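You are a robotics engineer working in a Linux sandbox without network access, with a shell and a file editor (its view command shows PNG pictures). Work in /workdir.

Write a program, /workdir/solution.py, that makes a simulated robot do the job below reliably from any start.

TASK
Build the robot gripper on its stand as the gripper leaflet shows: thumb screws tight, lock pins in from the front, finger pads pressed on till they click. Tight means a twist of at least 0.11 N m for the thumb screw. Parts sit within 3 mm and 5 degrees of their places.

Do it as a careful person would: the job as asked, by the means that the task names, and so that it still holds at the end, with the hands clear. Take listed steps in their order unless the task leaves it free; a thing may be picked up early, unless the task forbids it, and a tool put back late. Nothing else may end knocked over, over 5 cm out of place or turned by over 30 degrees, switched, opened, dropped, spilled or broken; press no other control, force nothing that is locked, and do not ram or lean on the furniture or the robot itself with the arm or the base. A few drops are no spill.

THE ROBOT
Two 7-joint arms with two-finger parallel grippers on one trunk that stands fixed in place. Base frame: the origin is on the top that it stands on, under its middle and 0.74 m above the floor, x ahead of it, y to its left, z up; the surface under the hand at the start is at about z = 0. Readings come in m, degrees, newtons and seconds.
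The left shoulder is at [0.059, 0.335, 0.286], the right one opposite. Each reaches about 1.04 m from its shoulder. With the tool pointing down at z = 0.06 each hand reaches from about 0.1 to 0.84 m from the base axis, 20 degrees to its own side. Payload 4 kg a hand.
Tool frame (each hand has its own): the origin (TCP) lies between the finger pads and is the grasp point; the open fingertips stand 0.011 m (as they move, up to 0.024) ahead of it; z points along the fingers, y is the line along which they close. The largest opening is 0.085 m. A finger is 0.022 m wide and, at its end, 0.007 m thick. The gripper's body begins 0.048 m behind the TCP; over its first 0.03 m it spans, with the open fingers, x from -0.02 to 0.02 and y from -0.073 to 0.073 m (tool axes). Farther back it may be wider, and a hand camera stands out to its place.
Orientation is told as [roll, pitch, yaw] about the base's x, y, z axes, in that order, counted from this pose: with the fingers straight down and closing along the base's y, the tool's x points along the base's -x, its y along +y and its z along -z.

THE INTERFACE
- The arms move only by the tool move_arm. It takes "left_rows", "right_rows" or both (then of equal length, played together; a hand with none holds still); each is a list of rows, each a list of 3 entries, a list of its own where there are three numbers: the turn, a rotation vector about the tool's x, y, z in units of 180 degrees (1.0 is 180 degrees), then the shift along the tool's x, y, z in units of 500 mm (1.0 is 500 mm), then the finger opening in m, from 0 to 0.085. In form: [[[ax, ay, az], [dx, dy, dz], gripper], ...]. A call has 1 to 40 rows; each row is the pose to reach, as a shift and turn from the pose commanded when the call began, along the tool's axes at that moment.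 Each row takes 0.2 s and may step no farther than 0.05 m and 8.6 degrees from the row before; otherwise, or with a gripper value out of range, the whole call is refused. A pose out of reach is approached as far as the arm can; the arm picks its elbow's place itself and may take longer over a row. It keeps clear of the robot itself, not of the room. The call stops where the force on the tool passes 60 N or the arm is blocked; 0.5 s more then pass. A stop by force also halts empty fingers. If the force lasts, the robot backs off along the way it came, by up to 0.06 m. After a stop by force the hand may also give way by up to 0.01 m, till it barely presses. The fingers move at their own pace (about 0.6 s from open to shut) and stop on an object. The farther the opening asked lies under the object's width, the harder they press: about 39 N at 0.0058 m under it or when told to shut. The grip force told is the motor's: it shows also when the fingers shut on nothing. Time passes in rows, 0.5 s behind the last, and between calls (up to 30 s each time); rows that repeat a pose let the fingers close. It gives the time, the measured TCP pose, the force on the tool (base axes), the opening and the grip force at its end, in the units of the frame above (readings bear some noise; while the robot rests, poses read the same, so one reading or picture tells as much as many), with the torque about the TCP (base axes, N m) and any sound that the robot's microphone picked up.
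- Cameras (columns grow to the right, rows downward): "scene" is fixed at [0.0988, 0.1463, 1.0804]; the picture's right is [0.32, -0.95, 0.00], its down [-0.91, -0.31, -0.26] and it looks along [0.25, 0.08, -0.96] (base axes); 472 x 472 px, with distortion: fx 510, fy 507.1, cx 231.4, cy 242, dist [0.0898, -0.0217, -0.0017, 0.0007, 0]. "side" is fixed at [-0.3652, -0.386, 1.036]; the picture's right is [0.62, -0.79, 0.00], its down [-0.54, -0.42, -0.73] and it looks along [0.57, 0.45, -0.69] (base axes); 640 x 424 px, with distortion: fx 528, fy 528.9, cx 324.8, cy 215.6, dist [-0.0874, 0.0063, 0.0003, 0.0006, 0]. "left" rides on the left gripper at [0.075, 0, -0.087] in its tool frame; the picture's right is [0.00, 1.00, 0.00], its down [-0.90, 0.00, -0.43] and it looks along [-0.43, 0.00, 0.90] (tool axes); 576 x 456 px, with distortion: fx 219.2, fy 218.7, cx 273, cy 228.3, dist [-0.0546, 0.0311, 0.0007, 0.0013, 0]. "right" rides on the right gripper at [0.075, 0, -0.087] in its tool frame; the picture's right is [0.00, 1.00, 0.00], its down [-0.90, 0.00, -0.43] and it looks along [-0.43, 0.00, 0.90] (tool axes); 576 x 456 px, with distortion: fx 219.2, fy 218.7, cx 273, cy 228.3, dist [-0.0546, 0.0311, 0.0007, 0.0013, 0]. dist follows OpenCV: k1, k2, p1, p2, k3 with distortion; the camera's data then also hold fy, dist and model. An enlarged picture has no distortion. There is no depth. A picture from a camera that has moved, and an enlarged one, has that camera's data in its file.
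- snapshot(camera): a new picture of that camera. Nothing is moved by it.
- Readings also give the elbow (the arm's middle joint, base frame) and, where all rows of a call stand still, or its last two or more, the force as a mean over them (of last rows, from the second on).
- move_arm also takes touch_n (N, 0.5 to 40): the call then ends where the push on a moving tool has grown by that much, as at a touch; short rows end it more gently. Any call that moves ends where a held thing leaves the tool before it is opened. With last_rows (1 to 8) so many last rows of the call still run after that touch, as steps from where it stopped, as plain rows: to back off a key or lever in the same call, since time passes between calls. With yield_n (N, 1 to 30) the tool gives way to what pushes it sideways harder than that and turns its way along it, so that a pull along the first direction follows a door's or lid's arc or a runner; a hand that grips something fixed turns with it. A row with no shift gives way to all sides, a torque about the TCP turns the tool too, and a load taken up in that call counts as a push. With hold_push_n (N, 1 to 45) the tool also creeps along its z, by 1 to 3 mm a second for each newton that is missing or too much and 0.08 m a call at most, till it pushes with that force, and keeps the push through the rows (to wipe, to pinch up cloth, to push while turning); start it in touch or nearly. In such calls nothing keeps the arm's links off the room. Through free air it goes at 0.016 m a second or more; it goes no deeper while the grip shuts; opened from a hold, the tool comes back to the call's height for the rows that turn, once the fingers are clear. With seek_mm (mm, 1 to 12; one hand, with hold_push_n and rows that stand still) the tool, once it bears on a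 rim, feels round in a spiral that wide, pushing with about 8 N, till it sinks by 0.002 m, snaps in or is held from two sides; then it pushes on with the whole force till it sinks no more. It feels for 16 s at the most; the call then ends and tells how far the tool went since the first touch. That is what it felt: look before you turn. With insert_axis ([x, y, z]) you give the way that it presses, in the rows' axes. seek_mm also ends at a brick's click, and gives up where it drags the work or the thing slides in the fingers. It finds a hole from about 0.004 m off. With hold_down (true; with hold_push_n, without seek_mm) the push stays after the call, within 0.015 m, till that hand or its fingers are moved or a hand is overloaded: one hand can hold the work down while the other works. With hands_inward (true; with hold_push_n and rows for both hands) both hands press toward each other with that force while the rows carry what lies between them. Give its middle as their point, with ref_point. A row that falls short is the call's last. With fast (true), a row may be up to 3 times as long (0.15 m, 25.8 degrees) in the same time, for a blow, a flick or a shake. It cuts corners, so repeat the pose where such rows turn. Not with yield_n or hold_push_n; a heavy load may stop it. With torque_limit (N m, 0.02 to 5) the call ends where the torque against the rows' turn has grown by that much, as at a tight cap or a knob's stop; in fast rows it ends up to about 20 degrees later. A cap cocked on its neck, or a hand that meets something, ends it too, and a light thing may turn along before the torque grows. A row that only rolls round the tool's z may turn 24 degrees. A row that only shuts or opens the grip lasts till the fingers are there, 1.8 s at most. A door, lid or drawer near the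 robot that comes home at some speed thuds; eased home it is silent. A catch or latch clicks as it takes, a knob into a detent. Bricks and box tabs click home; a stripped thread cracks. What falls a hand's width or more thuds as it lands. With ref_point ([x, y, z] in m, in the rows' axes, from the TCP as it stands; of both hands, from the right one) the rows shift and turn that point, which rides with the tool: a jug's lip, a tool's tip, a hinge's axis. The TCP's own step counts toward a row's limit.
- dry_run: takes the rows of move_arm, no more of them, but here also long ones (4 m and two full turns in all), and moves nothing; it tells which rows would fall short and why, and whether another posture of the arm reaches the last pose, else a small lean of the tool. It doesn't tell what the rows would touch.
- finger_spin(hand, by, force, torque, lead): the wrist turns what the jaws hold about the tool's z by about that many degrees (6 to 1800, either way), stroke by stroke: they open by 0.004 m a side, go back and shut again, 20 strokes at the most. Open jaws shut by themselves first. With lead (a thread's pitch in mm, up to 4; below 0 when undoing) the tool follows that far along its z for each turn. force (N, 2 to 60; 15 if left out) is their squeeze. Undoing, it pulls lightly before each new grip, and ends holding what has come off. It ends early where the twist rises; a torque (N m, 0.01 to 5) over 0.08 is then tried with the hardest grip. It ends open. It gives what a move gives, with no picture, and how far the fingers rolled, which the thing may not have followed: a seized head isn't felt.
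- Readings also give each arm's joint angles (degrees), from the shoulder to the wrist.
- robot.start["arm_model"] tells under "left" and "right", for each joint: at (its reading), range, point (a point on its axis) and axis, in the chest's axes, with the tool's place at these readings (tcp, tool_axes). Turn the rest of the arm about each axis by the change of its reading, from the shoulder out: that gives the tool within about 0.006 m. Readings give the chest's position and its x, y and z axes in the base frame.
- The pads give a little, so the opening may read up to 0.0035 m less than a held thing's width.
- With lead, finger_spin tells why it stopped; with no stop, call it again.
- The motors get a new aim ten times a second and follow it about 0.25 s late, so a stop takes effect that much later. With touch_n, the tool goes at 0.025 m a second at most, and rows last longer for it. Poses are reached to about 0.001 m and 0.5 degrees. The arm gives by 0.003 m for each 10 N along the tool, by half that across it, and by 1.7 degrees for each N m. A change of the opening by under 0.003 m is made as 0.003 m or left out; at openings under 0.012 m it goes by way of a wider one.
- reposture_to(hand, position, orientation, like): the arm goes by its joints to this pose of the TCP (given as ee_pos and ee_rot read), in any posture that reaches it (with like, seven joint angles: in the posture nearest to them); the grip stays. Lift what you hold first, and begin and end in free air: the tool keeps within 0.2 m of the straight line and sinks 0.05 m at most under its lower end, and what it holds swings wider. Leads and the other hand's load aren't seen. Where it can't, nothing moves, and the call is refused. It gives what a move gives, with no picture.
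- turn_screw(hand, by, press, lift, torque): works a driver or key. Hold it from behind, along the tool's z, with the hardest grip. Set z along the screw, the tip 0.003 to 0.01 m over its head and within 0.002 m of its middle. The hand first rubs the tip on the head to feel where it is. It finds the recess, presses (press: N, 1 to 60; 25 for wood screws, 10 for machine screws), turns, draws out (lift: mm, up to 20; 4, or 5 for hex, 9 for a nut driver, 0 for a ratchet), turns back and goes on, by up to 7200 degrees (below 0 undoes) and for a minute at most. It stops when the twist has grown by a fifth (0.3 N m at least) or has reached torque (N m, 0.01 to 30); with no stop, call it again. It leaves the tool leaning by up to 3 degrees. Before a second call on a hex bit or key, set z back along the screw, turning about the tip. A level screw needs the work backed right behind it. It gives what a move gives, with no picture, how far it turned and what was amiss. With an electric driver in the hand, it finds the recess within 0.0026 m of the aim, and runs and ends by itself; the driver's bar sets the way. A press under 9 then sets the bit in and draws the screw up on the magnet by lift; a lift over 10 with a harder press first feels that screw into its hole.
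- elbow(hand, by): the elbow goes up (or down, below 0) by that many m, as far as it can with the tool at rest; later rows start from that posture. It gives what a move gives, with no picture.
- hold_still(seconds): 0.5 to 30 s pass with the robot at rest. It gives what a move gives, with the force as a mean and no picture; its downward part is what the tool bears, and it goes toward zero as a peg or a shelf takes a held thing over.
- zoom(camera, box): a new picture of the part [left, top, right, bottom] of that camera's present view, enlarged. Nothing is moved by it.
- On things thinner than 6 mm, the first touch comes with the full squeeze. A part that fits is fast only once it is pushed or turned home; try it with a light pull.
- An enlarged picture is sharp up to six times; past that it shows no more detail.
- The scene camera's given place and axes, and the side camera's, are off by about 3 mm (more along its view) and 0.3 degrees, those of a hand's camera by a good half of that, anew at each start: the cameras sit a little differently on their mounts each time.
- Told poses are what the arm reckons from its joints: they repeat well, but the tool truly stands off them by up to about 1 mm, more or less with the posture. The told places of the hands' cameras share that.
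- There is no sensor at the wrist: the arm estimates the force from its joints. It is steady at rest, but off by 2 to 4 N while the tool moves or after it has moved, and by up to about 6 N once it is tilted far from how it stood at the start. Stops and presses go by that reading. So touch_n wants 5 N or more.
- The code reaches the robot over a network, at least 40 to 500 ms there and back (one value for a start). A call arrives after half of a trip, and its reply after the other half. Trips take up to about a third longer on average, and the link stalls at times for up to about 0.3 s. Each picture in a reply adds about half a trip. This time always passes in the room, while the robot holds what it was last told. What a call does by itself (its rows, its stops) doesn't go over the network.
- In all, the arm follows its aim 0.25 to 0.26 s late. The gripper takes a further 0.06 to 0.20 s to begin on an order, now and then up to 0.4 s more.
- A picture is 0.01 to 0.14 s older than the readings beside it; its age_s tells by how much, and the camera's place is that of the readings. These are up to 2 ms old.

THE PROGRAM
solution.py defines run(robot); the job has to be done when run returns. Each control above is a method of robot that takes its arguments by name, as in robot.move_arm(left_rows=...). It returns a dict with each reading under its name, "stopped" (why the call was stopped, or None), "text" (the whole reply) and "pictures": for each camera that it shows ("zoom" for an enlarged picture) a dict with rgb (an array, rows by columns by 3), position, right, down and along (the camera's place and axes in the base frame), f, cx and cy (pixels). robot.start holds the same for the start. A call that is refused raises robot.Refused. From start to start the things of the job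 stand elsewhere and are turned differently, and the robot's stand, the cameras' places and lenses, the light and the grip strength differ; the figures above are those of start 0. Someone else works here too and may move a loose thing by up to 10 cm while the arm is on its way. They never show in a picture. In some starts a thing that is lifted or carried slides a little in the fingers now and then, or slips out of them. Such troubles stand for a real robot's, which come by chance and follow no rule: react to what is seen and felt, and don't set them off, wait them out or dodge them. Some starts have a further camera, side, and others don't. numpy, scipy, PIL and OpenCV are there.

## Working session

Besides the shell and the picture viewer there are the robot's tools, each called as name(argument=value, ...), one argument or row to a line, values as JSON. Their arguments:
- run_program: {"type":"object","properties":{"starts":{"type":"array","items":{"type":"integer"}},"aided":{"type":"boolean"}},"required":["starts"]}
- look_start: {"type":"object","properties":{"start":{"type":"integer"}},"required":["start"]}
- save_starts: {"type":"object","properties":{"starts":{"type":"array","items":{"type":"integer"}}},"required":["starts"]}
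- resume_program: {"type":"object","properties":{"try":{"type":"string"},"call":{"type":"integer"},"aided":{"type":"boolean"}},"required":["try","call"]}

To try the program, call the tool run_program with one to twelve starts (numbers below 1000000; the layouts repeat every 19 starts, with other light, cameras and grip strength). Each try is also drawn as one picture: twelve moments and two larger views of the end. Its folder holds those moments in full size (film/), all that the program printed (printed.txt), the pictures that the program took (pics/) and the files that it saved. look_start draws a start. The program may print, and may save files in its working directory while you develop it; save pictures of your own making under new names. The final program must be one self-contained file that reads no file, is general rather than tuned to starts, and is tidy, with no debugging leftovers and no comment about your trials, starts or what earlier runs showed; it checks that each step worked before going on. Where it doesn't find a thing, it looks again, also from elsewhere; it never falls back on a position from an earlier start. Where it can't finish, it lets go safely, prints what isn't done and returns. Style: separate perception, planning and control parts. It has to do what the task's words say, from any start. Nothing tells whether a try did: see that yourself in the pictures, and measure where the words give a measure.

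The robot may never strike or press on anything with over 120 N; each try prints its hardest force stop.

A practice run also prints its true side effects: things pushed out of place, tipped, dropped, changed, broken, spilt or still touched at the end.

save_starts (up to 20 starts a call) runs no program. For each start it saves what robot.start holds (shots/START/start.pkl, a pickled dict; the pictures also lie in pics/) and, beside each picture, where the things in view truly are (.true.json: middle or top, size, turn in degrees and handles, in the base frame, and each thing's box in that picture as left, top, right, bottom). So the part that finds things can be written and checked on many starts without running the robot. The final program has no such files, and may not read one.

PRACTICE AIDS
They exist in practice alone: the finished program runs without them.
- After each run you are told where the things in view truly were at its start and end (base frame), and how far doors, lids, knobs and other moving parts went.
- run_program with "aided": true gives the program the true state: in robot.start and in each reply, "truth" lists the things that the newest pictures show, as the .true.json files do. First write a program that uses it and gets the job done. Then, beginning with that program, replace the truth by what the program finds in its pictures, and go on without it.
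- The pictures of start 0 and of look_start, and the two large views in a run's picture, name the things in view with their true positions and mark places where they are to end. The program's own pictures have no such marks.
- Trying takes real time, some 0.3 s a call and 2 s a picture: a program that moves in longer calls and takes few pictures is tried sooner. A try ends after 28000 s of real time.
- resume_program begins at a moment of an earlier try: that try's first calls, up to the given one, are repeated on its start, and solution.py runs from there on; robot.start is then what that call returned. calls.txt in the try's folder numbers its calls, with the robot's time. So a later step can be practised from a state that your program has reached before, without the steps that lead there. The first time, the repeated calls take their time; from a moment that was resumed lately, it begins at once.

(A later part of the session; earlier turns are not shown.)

run_program(
  starts=[58,59,60,61,62,65,67,68],
)

```text
start 58: the program ran to its end; ended at 1419 s after 750 calls; force stops 0; side effects: none; picture: runs/034_start58/film.png
truly, at the start (base frame, m): jaw rack middle [0.146, 0.577, 0.018], turned -97.0 degrees; gripper finger middle [0.36, 0.69, 0.042], turned -90.0 degrees; lock pin middle [0.236, 0.674, 0.026], turned -90.0 degrees; jaw sensor middle [0.292, 0.513, 0.033], turned -90.0 degrees; jaw rack middle [0.2, 0.332, 0.018], turned 111.0 degrees; gripper finger middle [0.288, 0.209, 0.042], turned -111.0 degrees; lock pin middle [0.156, 0.196, 0.026], turned -93.0 degrees; jaw sensor middle [0.202, 0.032, 0.033], turned -93.0 degrees; jaw pinion middle [0.493, 0.63, 0.012], turned 163.0 degrees; gripper cover middle [0.269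, 0.079, 0.019], turned -93.0 degrees; wrist camera middle [0.18, 0.39, 0.01], turned 34.0 degrees; finger pad middle [0.226, 0.525, 0.019], turned -90.0 degrees; thumb screw middle [0.292, 0.565, 0.027], turned 90.0 degrees; finger pad middle [0.137, 0.048, 0.019], turned -93.0 degrees; thumb screw middle [0.205, 0.084, 0.027], turned 87.0 degrees; left parts board middle [0.288, 0.595, 0.018], turned -90.0 degrees
truly, at the end (base frame, m): jaw rack middle [0.315, 0.353, 0.076], turned 91.0 degrees; gripper finger middle [0.308, 0.332, 0.109], turned 91.0 degrees; lock pin middle [0.069, 0.289, 0.007], turned -164.0 degrees; jaw sensor middle [0.292, 0.513, 0.033], turned -90.0 degrees; jaw rack middle [0.302, 0.367, 0.076], turned -90.0 degrees; gripper finger middle [0.309, 0.388, 0.109], turned -90.0 degrees; lock pin middle [0.302, 0.394, 0.085], turned -92.0 degrees; jaw sensor middle [0.202, 0.032, 0.033], turned -93.0 degrees; jaw pinion middle [0.308, 0.36, 0.07], turned 65.0 degrees; gripper cover middle [0.308, 0.36, 0.073], turned 90.0 degrees; wrist camera middle [0.18, 0.39, 0.01], turned 34.0 degrees; finger pad middle [0.226, 0.525, 0.019], turned -90.0 degrees; thumb screw middle [0.308, 0.424, 0.081], turned -109.0 degrees; finger pad middle [0.137, 0.048, 0.019], turned -93.0 degrees; thumb screw middle [0.308, 0.296, 0.081], turned 78.0 degrees
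Looking again: the lock pin isn't seen in its seat.
Giving up: no lock pin is found.
Not done: lock pin, finger pad, finger pad, sensor, sensor, wrist camera.
calls 750 cpu 134

start 59: the program ran to its end; ended at 1716 s after 805 calls; force stops 0; side effects: none; picture: runs/034_start59/film.png
truly, at the start (base frame, m): jaw rack middle [0.173, 0.222, 0.018], turned -130.0 degrees; gripper finger middle [0.439, 0.426, 0.042], turned -94.0 degrees; lock pin middle [0.315, 0.419, 0.026], turned -94.0 degrees; jaw sensor middle [0.359, 0.255, 0.033], turned -94.0 degrees; jaw rack middle [0.448, 0.156, 0.018], turned -158.0 degrees; gripper finger middle [0.456, -0.094, 0.042], turned 89.0 degrees; lock pin middle [0.318, -0.08, 0.026], turned -96.0 degrees; jaw sensor middle [0.356, -0.246, 0.033], turned -96.0 degrees; jaw pinion middle [0.241, 0.094, 0.012], turned -60.0 degrees; gripper cover middle [0.425, -0.204, 0.019], turned -96.0 degrees; wrist camera middle [0.099, 0.101, 0.01], turned -147.0 degrees; finger pad middle [0.298, 0.282, 0.019], turned 131.0 degrees; thumb screw middle [0.363, 0.306, 0.027], turned 86.0 degrees; finger pad middle [0.292, -0.227, 0.019], turned -96.0 degrees; thumb screw middle [0.362, -0.195, 0.027], turned 84.0 degrees; right parts board middle [0.361, -0.164, 0.018], turned -96.0 degrees
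truly, at the end (base frame, m): jaw rack middle [0.365, 0.052, 0.076], turned 90.0 degrees; gripper finger middle [0.359, 0.031, 0.109], turned 90.0 degrees; lock pin middle [0.352, 0.025, 0.085], turned -90.0 degrees; jaw sensor middle [0.325, 0.122, 0.069], turned 90.0 degrees; jaw rack middle [0.351, 0.068, 0.076], turned -90.0 degrees; gripper finger middle [0.358, 0.089, 0.109], turned -90.0 degrees; lock pin middle [0.351, 0.095, 0.085], turned -91.0 degrees; jaw sensor middle [0.325, -0.002, 0.069], turned 90.0 degrees; jaw pinion middle [0.358, 0.06, 0.07], turned -153.0 degrees; gripper cover middle [0.358, 0.06, 0.073], turned -90.0 degrees; wrist camera middle [0.32, 0.06, 0.063], turned -90.0 degrees; finger pad middle [0.358, 0.079, 0.136], turned -90.0 degrees; thumb screw middle [0.358, 0.124, 0.081], turned 18.0 degrees; finger pad middle [0.359, 0.041, 0.136], turned -90.0 degrees; thumb screw middle [0.358, -0.004, 0.081], turned 138.0 degrees
Looking again: the finger pad isn't where it was.
The gripper is built.
calls 805 cpu 153

start 60: the program ran to its end; ended at 3359 s after 1206 calls; force stops 0; side effects: none; picture: runs/034_start60/film.png
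truly, at the start (base frame, m): jaw rack middle [0.078, 0.204, 0.018], turned 153.0 degrees; gripper finger middle [0.44, 0.338, 0.042], turned -57.0 degrees; lock pin middle [0.308, 0.348, 0.026], turned -86.0 degrees; jaw sensor middle [0.374, 0.191, 0.033], turned -86.0 degrees; jaw rack middle [0.253, 0.075, 0.018], turned -151.0 degrees; gripper finger middle [0.425, -0.044, 0.042], turned -81.0 degrees; lock pin middle [0.305, -0.078, 0.026], turned -81.0 degrees; jaw sensor middle [0.386, -0.229, 0.033], turned -81.0 degrees; jaw pinion middle [0.569, 0.441, 0.012], turned -174.0 degrees; gripper cover middle [0.441, -0.169, 0.019], turned -81.0 degrees; wrist camera middle [0.472, 0.128, 0.01], turned -175.0 degrees; finger pad middle [0.308, 0.198, 0.019], turned -86.0 degrees; thumb screw middle [0.371, 0.242, 0.027], turned 94.0 degrees; finger pad middle [0.319, -0.227, 0.019], turned -81.0 degrees; thumb screw middle [0.378, -0.177, 0.027], turned 99.0 degrees; left parts board middle [0.365, 0.272, 0.018], turned -86.0 degrees
truly, at the end (base frame, m): jaw rack middle [0.365, 0.051, 0.076], turned 90.0 degrees; gripper finger middle [0.358, 0.11, 0.122], turned -90.0 degrees; lock pin middle [0.308, 0.348, 0.026], turned -86.0 degrees; jaw sensor middle [0.374, 0.191, 0.033], turned -86.0 degrees; jaw rack middle [0.351, 0.068, 0.076], turned -90.0 degrees; gripper finger middle [0.358, 0.052, 0.096], turned -91.0 degrees; lock pin middle [0.305, -0.078, 0.026], turned -81.0 degrees; jaw sensor middle [0.386, -0.229, 0.033], turned -81.0 degrees; jaw pinion middle [0.358, 0.06, 0.07], turned 89.0 degrees; gripper cover middle [0.358, 0.06, 0.073], turned -90.0 degrees; wrist camera middle [0.472, 0.128, 0.01], turned -175.0 degrees; finger pad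 middle [0.308, 0.198, 0.019], turned -86.0 degrees; thumb screw middle [0.358, 0.124, 0.081], turned -42.0 degrees; finger pad middle [0.319, -0.227, 0.019], turned -81.0 degrees; thumb screw middle [0.358, -0.004, 0.081], turned -22.0 degrees
Looking again: the rack isn't where it was.
Trying again: the right hand didn't get where it should (None).
Looking again: the thumb screw isn't where it was.
Trying again: the thumb screw doesn't go in.
Trying again: the right hand didn't get where it should (None).
Looking again: the finger isn't where it was.
Looking again: the finger isn't where it was.
Looking again: the finger isn't where it was.
Trying again: the left hand didn't get where it should (None).
Trying again: the left hand didn't get where it should (None).
Looking again: the finger isn't where it was.
Looking again: the finger isn't where it was.
Looking again: the finger isn't where it was.
Giving up: the finger couldn't be fitted.
Not done: finger, finger, lock pin, lock pin, finger pad, finger pad, sensor, sensor, wrist camera.
calls 1206 cpu 1512

start 61: the program ran to its end; ended at 1768 s after 850 calls; force stops 0; side effects: none; picture: runs/034_start61/film.png
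truly, at the start (base frame, m): jaw rack middle [0.05, 0.551, 0.018], turned -120.0 degrees; gripper finger middle [0.36, 0.639, 0.042], turned -90.0 degrees; lock pin middle [0.236, 0.624, 0.026], turned -90.0 degrees; jaw sensor middle [0.292, 0.463, 0.033], turned -90.0 degrees; jaw rack middle [0.254, -0.106, 0.018], turned 130.0 degrees; gripper finger middle [0.353, 0.208, 0.042], turned -27.0 degrees; lock pin middle [0.249, 0.169, 0.026], turned -85.0 degrees; jaw sensor middle [0.318, 0.013, 0.033], turned -85.0 degrees; jaw pinion middle [0.499, 0.545, 0.012], turned 63.0 degrees; gripper cover middle [0.378, 0.068, 0.019], turned -85.0 degrees; wrist camera middle [0.361, 0.383, 0.016], turned -135.0 degrees; finger pad middle [0.226, 0.475, 0.019], turned -90.0 degrees; thumb screw middle [0.241, 0.597, 0.018], turned 147.0 degrees; finger pad middle [0.265, 0.035, 0.019], turned -127.0 degrees; thumb screw middle [0.314, 0.065, 0.027], turned 95.0 degrees; right parts board middle [0.307, 0.094, 0.018], turned -85.0 degrees
truly, at the end (base frame, m): jaw rack middle [0.302, 0.319, 0.076], turned -90.0 degrees; gripper finger middle [0.309, 0.281, 0.109], turned 90.0 degrees; lock pin middle [0.302, 0.276, 0.085], turned -90.0 degrees; jaw sensor middle [0.275, 0.372, 0.069], turned -90.0 degrees; jaw rack middle [0.315, 0.302, 0.076], turned 90.0 degrees; gripper finger middle [0.309, 0.34, 0.109], turned -90.0 degrees; lock pin middle [0.302, 0.346, 0.085], turned -91.0 degrees; jaw sensor middle [0.275, 0.248, 0.069], turned 90.0 degrees; jaw pinion middle [0.308, 0.31, 0.07], turned -32.0 degrees; gripper cover middle [0.309, 0.31, 0.073], turned -90.0 degrees; wrist camera middle [0.27, 0.31, 0.063], turned -91.0 degrees; finger pad middle [0.309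, 0.33, 0.136], turned -90.0 degrees; thumb screw middle [0.308, 0.374, 0.081], turned -77.0 degrees; finger pad middle [0.309, 0.292, 0.136], turned -90.0 degrees; thumb screw middle [0.308, 0.246, 0.081], turned 139.0 degrees
Looking again: the pinion isn't where it was.
Looking again: the rack isn't where it was.
The gripper is built.
calls 850 cpu 177

start 62: the program ran to its end; ended at 1447 s after 743 calls; force stops 0; side effects: none; picture: runs/034_start62/film.png
truly, at the start (base frame, m): jaw rack middle [0.076, 0.181, 0.018], turned -177.0 degrees; gripper finger middle [0.343, 0.363, 0.042], turned -84.0 degrees; lock pin middle [0.221, 0.335, 0.026], turned -84.0 degrees; jaw sensor middle [0.292, 0.181, 0.033], turned -84.0 degrees; jaw rack middle [0.098, 0.004, 0.018], turned 134.0 degrees; gripper finger middle [0.324, -0.145, 0.042], turned 174.0 degrees; lock pin middle [0.209, -0.211, 0.026], turned -60.0 degrees; jaw sensor middle [0.339, -0.321, 0.033], turned -60.0 degrees; jaw pinion middle [0.463, 0.356, 0.012], turned -150.0 degrees; gripper cover middle [0.369, -0.246, 0.019], turned -60.0 degrees; wrist camera middle [0.375, 0.071, 0.01], turned -52.0 degrees; finger pad middle [0.216, 0.206, 0.019], turned -113.0 degrees; thumb screw middle [0.287, 0.232, 0.027], turned 96.0 degrees; finger pad middle [0.269, -0.311, 0.019], turned -134.0 degrees; thumb screw middle [0.303, -0.232, 0.018], turned 31.0 degrees; gripper leaflet middle [0.581, -0.052, 0.133], turned -98.0 degrees
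truly, at the end (base frame, m): jaw rack middle [0.315, 0.002, 0.076], turned 90.0 degrees; gripper finger middle [0.308, -0.019, 0.109], turned 90.0 degrees; lock pin middle [0.302, -0.024, 0.085], turned -92.0 degrees; jaw sensor middle [0.275, 0.072, 0.069], turned 90.0 degrees; jaw rack middle [0.302, 0.019, 0.076], turned -89.0 degrees; gripper finger middle [0.308, 0.041, 0.109], turned -89.0 degrees; lock pin middle [0.301, 0.046, 0.085], turned -91.0 degrees; jaw sensor middle [0.275, -0.052, 0.069], turned 90.0 degrees; jaw pinion middle [0.308, 0.01, 0.07], turned 118.0 degrees; gripper cover middle [0.308, 0.01, 0.073], turned 90.0 degrees; wrist camera middle [0.27, 0.01, 0.063], turned -90.0 degrees; finger pad middle [0.309, 0.031, 0.136], turned 90.0 degrees; thumb screw middle [0.308, 0.074, 0.081], turned -42.0 degrees; finger pad middle [0.309, -0.008, 0.136], turned -90.0 degrees; thumb screw middle [0.308, -0.054, 0.081], turned 129.0 degrees
The gripper is built.
calls 743 cpu 157

start 65: the program ran to its end; ended at 790 s after 471 calls; force stops 0; side effects: none; picture: runs/034_start65/film.png
truly, at the start (base frame, m): jaw rack middle [0.139, 0.2, 0.018], turned 163.0 degrees; gripper finger middle [0.399, 0.391, 0.042], turned -31.0 degrees; lock pin middle [0.294, 0.363, 0.026], turned -88.0 degrees; jaw sensor middle [0.357, 0.204, 0.033], turned -88.0 degrees; jaw rack middle [0.165, -0.213, 0.018], turned -138.0 degrees; gripper finger middle [0.448, -0.114, 0.042], turned -99.0 degrees; lock pin middle [0.324, -0.109, 0.026], turned -99.0 degrees; jaw sensor middle [0.353, -0.277, 0.033], turned -99.0 degrees; jaw pinion middle [0.195, 0.276, 0.012], turned -104.0 degrees; gripper cover middle [0.424, -0.238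, 0.019], turned -99.0 degrees; wrist camera middle [0.264, -0.332, 0.01], turned 107.0 degrees; finger pad middle [0.29, 0.214, 0.019], turned -88.0 degrees; thumb screw middle [0.293, 0.255, 0.026], turned -14.0 degrees; finger pad middle [0.289, -0.255, 0.019], turned -99.0 degrees; thumb screw middle [0.361, -0.226, 0.027], turned 81.0 degrees; gripper leaflet middle [0.632, 0.164, 0.133], turned -91.0 degrees
truly, at the end (base frame, m): jaw rack middle [0.351, 0.067, 0.076], turned -90.0 degrees; gripper finger middle [0.399, 0.391, 0.042], turned -31.0 degrees; lock pin middle [0.294, 0.363, 0.026], turned -88.0 degrees; jaw sensor middle [0.357, 0.204, 0.033], turned -88.0 degrees; jaw rack middle [0.365, 0.051, 0.076], turned 89.0 degrees; gripper finger middle [0.448, -0.114, 0.042], turned -99.0 degrees; lock pin middle [0.324, -0.109, 0.026], turned -99.0 degrees; jaw sensor middle [0.353, -0.277, 0.033], turned -99.0 degrees; jaw pinion middle [0.358, 0.06, 0.07], turned 149.0 degrees; gripper cover middle [0.358, 0.06, 0.073], turned 90.0 degrees; wrist camera middle [0.264, -0.332, 0.01], turned 107.0 degrees; finger pad middle [0.29, 0.214, 0.019], turned -88.0 degrees; thumb screw middle [0.176, 0.092, 0.018], turned -165.0 degrees; finger pad middle [0.289, -0.255, 0.019], turned -99.0 degrees; thumb screw middle [0.361, -0.226, 0.027], turned 81.0 degrees
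Looking again: the pinion isn't where it was.
Trying again: the cover doesn't come free.
Trying again: the cover lies otherwise than planned for.
Looking again: the thumb screw can't be gripped as it seems to lie.
Looking again: the thumb screw isn't seen in its seat.
Looking again: the thumb screw can't be gripped as it seems to lie.
Looking again: the thumb screw can't be gripped as it seems to lie.
Looking again: the thumb screw can't be gripped as it seems to lie.
Giving up: the thumb screw couldn't be fitted.
Not done: thumb screw, thumb screw, finger, finger, lock pin, lock pin, finger pad, finger pad, sensor, sensor, wrist camera.
calls 471 cpu 145

start 67: the program ran to its end; ended at 1790 s after 787 calls; force stops 0; side effects: none; picture: runs/034_start67/film.png
truly, at the start (base frame, m): jaw rack middle [0.346, 0.494, 0.018], turned 132.0 degrees; gripper finger middle [0.402, 0.365, 0.042], turned 29.0 degrees; lock pin middle [0.286, 0.374, 0.026], turned -90.0 degrees; jaw sensor middle [0.342, 0.213, 0.033], turned -90.0 degrees; jaw rack middle [0.281, 0.141, 0.018], turned 174.0 degrees; gripper finger middle [0.268, 0.014, 0.042], turned -68.0 degrees; lock pin middle [0.159, -0.048, 0.026], turned -68.0 degrees; jaw sensor middle [0.272, -0.175, 0.033], turned -68.0 degrees; jaw pinion middle [0.23, 0.276, 0.017], turned 131.0 degrees; gripper cover middle [0.312, -0.105, 0.019], turned -68.0 degrees; wrist camera middle [0.262, 0.069, 0.01], turned 0.0 degrees; finger pad middle [0.289, 0.209, 0.019], turned 88.0 degrees; thumb screw middle [0.342, 0.265, 0.027], turned 90.0 degrees; finger pad middle [0.207, -0.19, 0.019], turned -68.0 degrees; thumb screw middle [0.252, -0.127, 0.027], turned 112.0 degrees; gripper leaflet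 middle [0.594, -0.065, 0.133], turned -93.0 degrees
truly, at the end (base frame, m): jaw rack middle [0.365, 0.052, 0.076], turned 90.0 degrees; gripper finger middle [0.359, 0.032, 0.109], turned 90.0 degrees; lock pin middle [0.352, 0.026, 0.085], turned -91.0 degrees; jaw sensor middle [0.325, 0.122, 0.069], turned 90.0 degrees; jaw rack middle [0.352, 0.069, 0.076], turned -90.0 degrees; gripper finger middle [0.359, 0.09, 0.109], turned -90.0 degrees; lock pin middle [0.352, 0.096, 0.085], turned -91.0 degrees; jaw sensor middle [0.325, -0.002, 0.069], turned 90.0 degrees; jaw pinion middle [0.358, 0.06, 0.07], turned -92.0 degrees; gripper cover middle [0.358, 0.06, 0.073], turned -90.0 degrees; wrist camera middle [0.32, 0.06, 0.063], turned -90.0 degrees; finger pad middle [0.359, 0.081, 0.136], turned -90.0 degrees; thumb screw middle [0.358, 0.124, 0.081], turned -58.0 degrees; finger pad middle [0.359, 0.042, 0.136], turned -89.0 degrees; thumb screw middle [0.358, -0.004, 0.081], turned 139.0 degrees
The gripper is built.
calls 787 cpu 156

start 68: the program ran to its end; ended at 1851 s after 786 calls; force stops 0; side effects: none; picture: runs/034_start68/film.png
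truly, at the start (base frame, m): jaw rack middle [0.271, 0.126, 0.024], turned 96.0 degrees; gripper finger middle [0.39, 0.346, 0.042], turned -67.0 degrees; lock pin middle [0.276, 0.342, 0.026], turned -89.0 degrees; jaw sensor middle [0.335, 0.182, 0.033], turned -89.0 degrees; jaw rack middle [0.156, 0.024, 0.018], turned 29.0 degrees; gripper finger middle [0.446, -0.129, 0.042], turned -95.0 degrees; lock pin middle [0.321, -0.133, 0.026], turned -95.0 degrees; jaw sensor middle [0.362, -0.298, 0.033], turned -95.0 degrees; jaw pinion middle [0.473, 0.281, 0.012], turned 91.0 degrees; gripper cover middle [0.43, -0.254, 0.019], turned -95.0 degrees; wrist camera middle [0.271, -0.02, 0.01], turned 88.0 degrees; finger pad middle [0.269, 0.193, 0.019], turned -89.0 degrees; thumb screw middle [0.334, 0.234, 0.027], turned 91.0 degrees; finger pad middle [0.297, -0.28, 0.019], turned -95.0 degrees; thumb screw middle [0.366, -0.247, 0.027], turned 85.0 degrees; left parts board middle [0.33, 0.264, 0.018], turned -89.0 degrees
truly, at the end (base frame, m): jaw rack middle [0.351, 0.069, 0.076], turned -90.0 degrees; gripper finger middle [0.358, 0.032, 0.109], turned 90.0 degrees; lock pin middle [0.351, 0.026, 0.085], turned -91.0 degrees; jaw sensor middle [0.325, 0.122, 0.069], turned -90.0 degrees; jaw rack middle [0.365, 0.053, 0.076], turned 90.0 degrees; gripper finger middle [0.358, 0.09, 0.109], turned -90.0 degrees; lock pin middle [0.352, 0.096, 0.085], turned -90.0 degrees; jaw sensor middle [0.325, -0.002, 0.069], turned 90.0 degrees; jaw pinion middle [0.358, 0.06, 0.07], turned -1.0 degrees; gripper cover middle [0.358, 0.06, 0.073], turned -90.0 degrees; wrist camera middle [0.32, 0.06, 0.063], turned -90.0 degrees; finger pad middle [0.358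, 0.08, 0.136], turned 90.0 degrees; thumb screw middle [0.358, 0.124, 0.081], turned -42.0 degrees; finger pad middle [0.358, 0.042, 0.136], turned -90.0 degrees; thumb screw middle [0.358, -0.004, 0.081], turned 138.0 degrees
The gripper is built.
calls 786 cpu 158
```

```bash
cd /workdir; ls dev; wc -l dev/m*.py; ls runs | tail -12; cat dev/lg; cat dev/ov; cat dev/pic
```

```text
__pycache__
build.py
data.py
devrun.py
dims.py
ed.py
final
harness.py
lg
m00_base.py
m10_solid.py
m11_parts.py
m12_kinds.py
m20_view.py
m21_search.py
m22_scene.py
m30_kin.py
m31_room.py
m32_motion.py
m33_grasp.py
m40_arm.py
m41_hands.py
m42_handle.py
m50_job.py
meas.py
off.py
old_solid.py
old_view.py
ov
pic
raw
sol
xl.py
    87 dev/m00_base.py
   193 dev/m10_solid.py
   150 dev/m11_parts.py
   113 dev/m12_kinds.py
   195 dev/m20_view.py
   226 dev/m21_search.py
   315 dev/m22_scene.py
   100 dev/m30_kin.py
    90 dev/m31_room.py
   177 dev/m32_motion.py
   313 dev/m33_grasp.py
   158 dev/m40_arm.py
   161 dev/m41_hands.py
   286 dev/m42_handle.py
   207 dev/m50_job.py
    77 dev/meas.py
  2848 total
031_start37
032_start34
033_start38
033_start45
034_start58
034_start59
034_start60
034_start61
034_start62
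034_start65
034_start67
034_start68
#!/bin/bash
# usage: lg run_dir [from-pattern] [to-pattern] : the log without plain moves (ALL=1: everything, FIT=1: with fits)
f=/workdir/runs/$1/log.txt
awk -v a="${2:-.}" -v b="${3:-ZZZZ}" '$0~a&&!on{on=1;print;next} on&&$0~b{exit} on' $f | grep -Ev '^#[0-9]+ zoom' | if [ -n "$ALL" ]; then cat; elif [ -n "$FIT" ]; then grep -E '^(==|!!|  \* [^ls]|  \* seek|  \* like 0.[0-7]|  \. |Trace|  File|[a-zA-Z])|STOP|hold_| fing [lr] |REFUSED|ound|click|thud'; else grep -E '^(==|!!|  \* [^ls]|  \* seek|  \* like 0.[0-7]|  \. .* e=0\.[0-5]|  \. held (None|.*True)|Trace|[a-zA-Z])|STOP|hold_| fing [lr] |REFUSED|ound|click|thud'; fi | cut -c1-${W:-190}
#!/usr/bin/env python
# usage: ov run first last [cols] [scale] : montage of overlays (or ov run n1,n2,n3)
import sys,glob,cv2,numpy as np,os
run=sys.argv[1]; fs=sorted(glob.glob(f'/workdir/runs/{run}/ov/*.jpg')); num=lambda f:int(os.path.basename(f)[:4])
if ',' in sys.argv[2]: ns=[int(x) for x in sys.argv[2].split(',') if x]; fs=[f for f in fs if num(f) in ns]; rest=sys.argv[3:]
else: fs=[f for f in fs if int(sys.argv[2])<=num(f)<=int(sys.argv[3])]; rest=sys.argv[4:]
cols=int(rest[0]) if rest else 3; k=float(rest[1]) if len(rest)>1 else 0.75
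ims=[cv2.resize(cv2.imread(f),None,fx=k,fy=k,interpolation=cv2.INTER_AREA if k<1 else cv2.INTER_CUBIC) for f in fs]
h=max(i.shape[0] for i in ims);w=max(i.shape[1] for i in ims); cols=min(cols,len(ims))
M=np.zeros((h*((len(ims)+cols-1)//cols),w*cols,3),np.uint8)
for k,i in enumerate(ims): M[k//cols*h:k//cols*h+i.shape[0],k%cols*w:k%cols*w+i.shape[1]]=i
cv2.imwrite('/workdir/tmp/a.png',M)
#!/usr/bin/env python
# usage: pic run n1,n2 [cols scale] : the program's pictures by call number
import sys,glob,re,cv2,numpy as np,os
run=sys.argv[1]; ns=[int(x) for x in sys.argv[2].split(',') if x]; cols=int(sys.argv[3]) if len(sys.argv)>3 else 3; k=float(sys.argv[4]) if len(sys.argv)>4 else .75
calls=[int(m) for m in re.findall(r'^#(\d+) zoom',open(f'/workdir/runs/{run}/log.txt').read(),re.M)]
fs=sorted(glob.glob(f'/workdir/runs/{run}/pics/*_zoom.png'),key=lambda f:int(os.path.basename(f).split('_')[0]))[-len(calls):]
if len(fs)!=len(calls): print('counts differ',len(fs),len(calls))
ims=[]
for n in ns:
    im=cv2.imread(fs[calls.index(n)]); cv2.putText(im,str(n),(4,18),0,.7,(0,255,255),2); ims.append(cv2.resize(im,None,fx=k,fy=k,interpolation=cv2.INTER_AREA))
h=max(i.shape[0] for i in ims);w=max(i.shape[1] for i in ims); cols=min(cols,len(ims))
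M=np.zeros((h*((len(ims)+cols-1)//cols),w*cols,3),np.uint8)
for k,i in enumerate(ims): M[k//cols*h:k//cols*h+i.shape[0],k%cols*w:k%cols*w+i.shape[1]]=i
cv2.imwrite('/workdir/tmp/a.png',M)
```

```bash
cd /workdir; cat dev/m50_job.py
```

```text
from m42_handle import *
# ---8<---
# ============================================================================
# The job
# ============================================================================


class Job:
    """The leaflet's steps, one part after the other."""

    ATTEMPTS = 9

    def __init__(self, robot):
        self.shop = Workshop(robot)
        self.scene = self.shop.scene
        self.transfers = Transfers(self.shop.motions, self.scene)
        self.handling, self.astray = None, []

    def prepare(self):
        self.shop.find_stand()
        self.shop.take_stock()

    def next_part(self, kind, seat):
        for yaw in (180, 90):
            if not self.scene.loose(kind):
                self.shop.take_stock(yaw)
        if not self.scene.loose(kind):
            raise Unfinished(f"no {kind.name} is found")
        return min(self.scene.loose(kind), key=lambda part: np.linalg.norm(part.middle - seat.pose[:3, 3]))

    def deliver(self, visit=None, stop=None):
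        """Leaves the held part in a seat or holder, planning anew if it slides; failing that, on the bench.

        Gives the seat or holder that it is in.
        """
        handling, part, hand = self.handling, self.handling.part, self.handling.arm.hand
        for _ in range(3 if stop else 0):
            if not handling.suits(visit):
                visit = handling.seen and self.transfers.seat_site(part, stop, handling.grip).best_visit([hand], False)
            if not visit:
                break
            handling.carry(visit)
            views = handling.put_in(stop) if handling.suits(visit) else None
            if views:
                if not stop.push and not self.scene.remeasure(part, views):
                    raise Lost(part, "didn't stay in its holder")
                return stop
        if stop:
            raise Trouble(f"the {part.kind.name} doesn't go in")
        handling.carry(visit if visit and handling.suits(visit) else self.transfers.set_aside(part, hand, handling.grip))
        if handling.seen and not handling.suits(handling.visit):
            handling.carry(self.transfers.set_aside(part, hand, handling.grip))
        handling.lay_down()
        return None

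    def move_on(self, part, seat, shunned):
        """Takes a part one leg on its way; true if that leg ends in its seat."""
        taking, leaving, stop = self.transfers.plan(part, seat, self.shop.in_use, shunned)
        self.handling = Handling(self.shop, part, taking)
        self.handling.take()
        return self.deliver(leaving, stop) is seat

    def let_go(self):
        """Puts down what a hand still holds, and lifts the hands clear."""
        handling = self.handling
        if handling and handling.aloft:
            handling.check_width()
            handling.arm.rise()
            self.deliver()
        elif handling and handling.held is not None:
            handling.release()
        self.handling = None
        self.shop.lift_hands()

    def recover(self):
        """Clears up after trouble: empties the hands and looks for the parts that have gone astray."""
        self.let_go()
        while self.astray:
            self.shop.find_again(self.astray.pop())

    def standing_out(self, part, number):
        """How far a part stands out of its seat, by a look from two sides; a rack in the wrong tooth counts so too."""
        misfit = self.scene.misfit(part, number, self.shop.look_at_assembly())
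        note("misfit", misfit)
        if misfit is None:
            raise Lost(part, "isn't seen in its seat")
        if part.kind is PINION:
            self.scene.slide_jaws(self.scene.closed + np.radians(heading(misfit[:3, 0])) * PITCH_RADIUS)
        if part.kind is RACK and number == 0:
            self.scene.slide_jaws(self.scene.closed + misfit[0, 3])
        elif part.kind is RACK and abs(misfit[0, 3]) > 0.0032:
            return abs(misfit[0, 3])
        return misfit[2, 3] + part.kind.shape.radius * np.radians(max(0.0, angle(misfit[:3, 2], Z) - 2))

    def secure(self, part, number, tolerance):
        """Checks a part that has been put in, and tightens it if it is a screw; true if it is home."""
        proud = self.standing_out(part, number)
        if part.kind is SCREW and proud < SCREW.falls + 0.0025:
            if not tighten(self.shop, self.scene.seat(SCREW, number)):
                return False
            proud = self.standing_out(part, number)
        home = proud < tolerance or (part.clicked and proud < 0.003)
        if home:
            part.number, part.pose = number, self.scene.home(part.kind, number)
        return home

    def persist(self, step, attempts):
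        """Tries a step till it tells that it is done, clearing up after each trouble; false if it never does.

        The step gets the number of the attempt and the tool's poses at which something went wrong.
        """
        shunned = []
        for attempt in range(attempts):
            try:
                self.recover()
                if step(attempt, shunned):
                    return True
            except Lost as lost:
                print(f"Looking again: {lost}.")
                self.astray += [lost.part] * (lost.part.number is None)
            except Trouble as trouble:
                print(f"Trying again: {trouble}.")
                shunned += [self.handling.visit.tool] if self.handling else []
        return False

    def fit_part(self, kind, number):
        def step(attempt, shunned):
            seat = self.scene.seat(kind, number)
            part, tolerance = self.next_part(kind, seat), 0.0018 if attempt < 4 else 0.0025
            return ((seat.holds(part) and self.secure(part, number, tolerance))
                    or (self.move_on(part, seat, shunned) and self.secure(part, number, tolerance)))

        if not self.persist(step, self.ATTEMPTS):
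            raise Unfinished(f"the {kind.name} couldn't be fitted")

    def centre_jaws(self, tolerance):
        """Slides the jaws back to their places, if they have left them."""
        def step(attempt, shunned):
            note("closed", self.scene.closed)
            if abs(self.scene.closed) < tolerance:
                return True
            handles = [self.scene.fitted(PAD, n) or self.scene.fitted(FINGER, n) or self.scene.fitted(RACK, n)
                       for n in (attempt % 2, 1 - attempt % 2)]
            for part in filter(None, handles):
                slide = self.scene.closed + np.sign(self.scene.closed) * BACKLASH / 2
                visit = self.transfers.nudge(part, -slide * part.pose[:3, 0])
                if visit:
                    self.handling = Handling(self.shop, part, visit)
                    self.handling.nudge()
                    self.scene.slide_jaws(0.0)
                    self.shop.look_at_assembly()
                    return False
            return True

        self.persist(step, 4)

    def undone(self):
        """The (kind, number) pairs of the seats that are still empty, in the leaflet's order."""
        return [(kind, number) for kind in STEPS for number in range(len(kind.seats))
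                if not self.scene.fitted(kind, number)]

    def inspect(self):
        """Looks the gripper over; a part that has come out of its seat counts as loose again."""
        def step(*_):
            views = self.shop.look_at_assembly()
            for part in self.scene.parts:
                if part.kind in (PIN, PAD, SENSOR, CAMERA):
                    misfit = self.scene.misfit(part, part.number, views)
                    part.number = None if misfit is None or misfit[2, 3] > 0.003 else part.number
            return True

        self.persist(step, 3)

    def build(self):
        for _ in range(2):
            for kind, number in self.undone():
                self.fit_part(kind, number)
                if kind is not PINION:
                    self.centre_jaws(0.002)
            self.centre_jaws(0.0007)
            self.inspect()
            if not self.undone():
                return

    def withdraw(self):
        """Lets go of everything and takes both hands well clear."""
        def step(*_):
            for arm in self.shop.arms.values():
                self.shop.park(arm)
            return True

        self.astray = []
        self.persist(step, 4)

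    def work(self):
        try:
            self.prepare()
            self.build()
        except (Trouble, Unfinished) as reason:
            print(f"Giving up: {reason}.")
        self.withdraw()
        names = [kind.name for kind, _ in self.undone()]
        print(f"Not done: {', '.join(names)}." if names else "The gripper is built.")


def run(robot):
    Job(robot).work()
```

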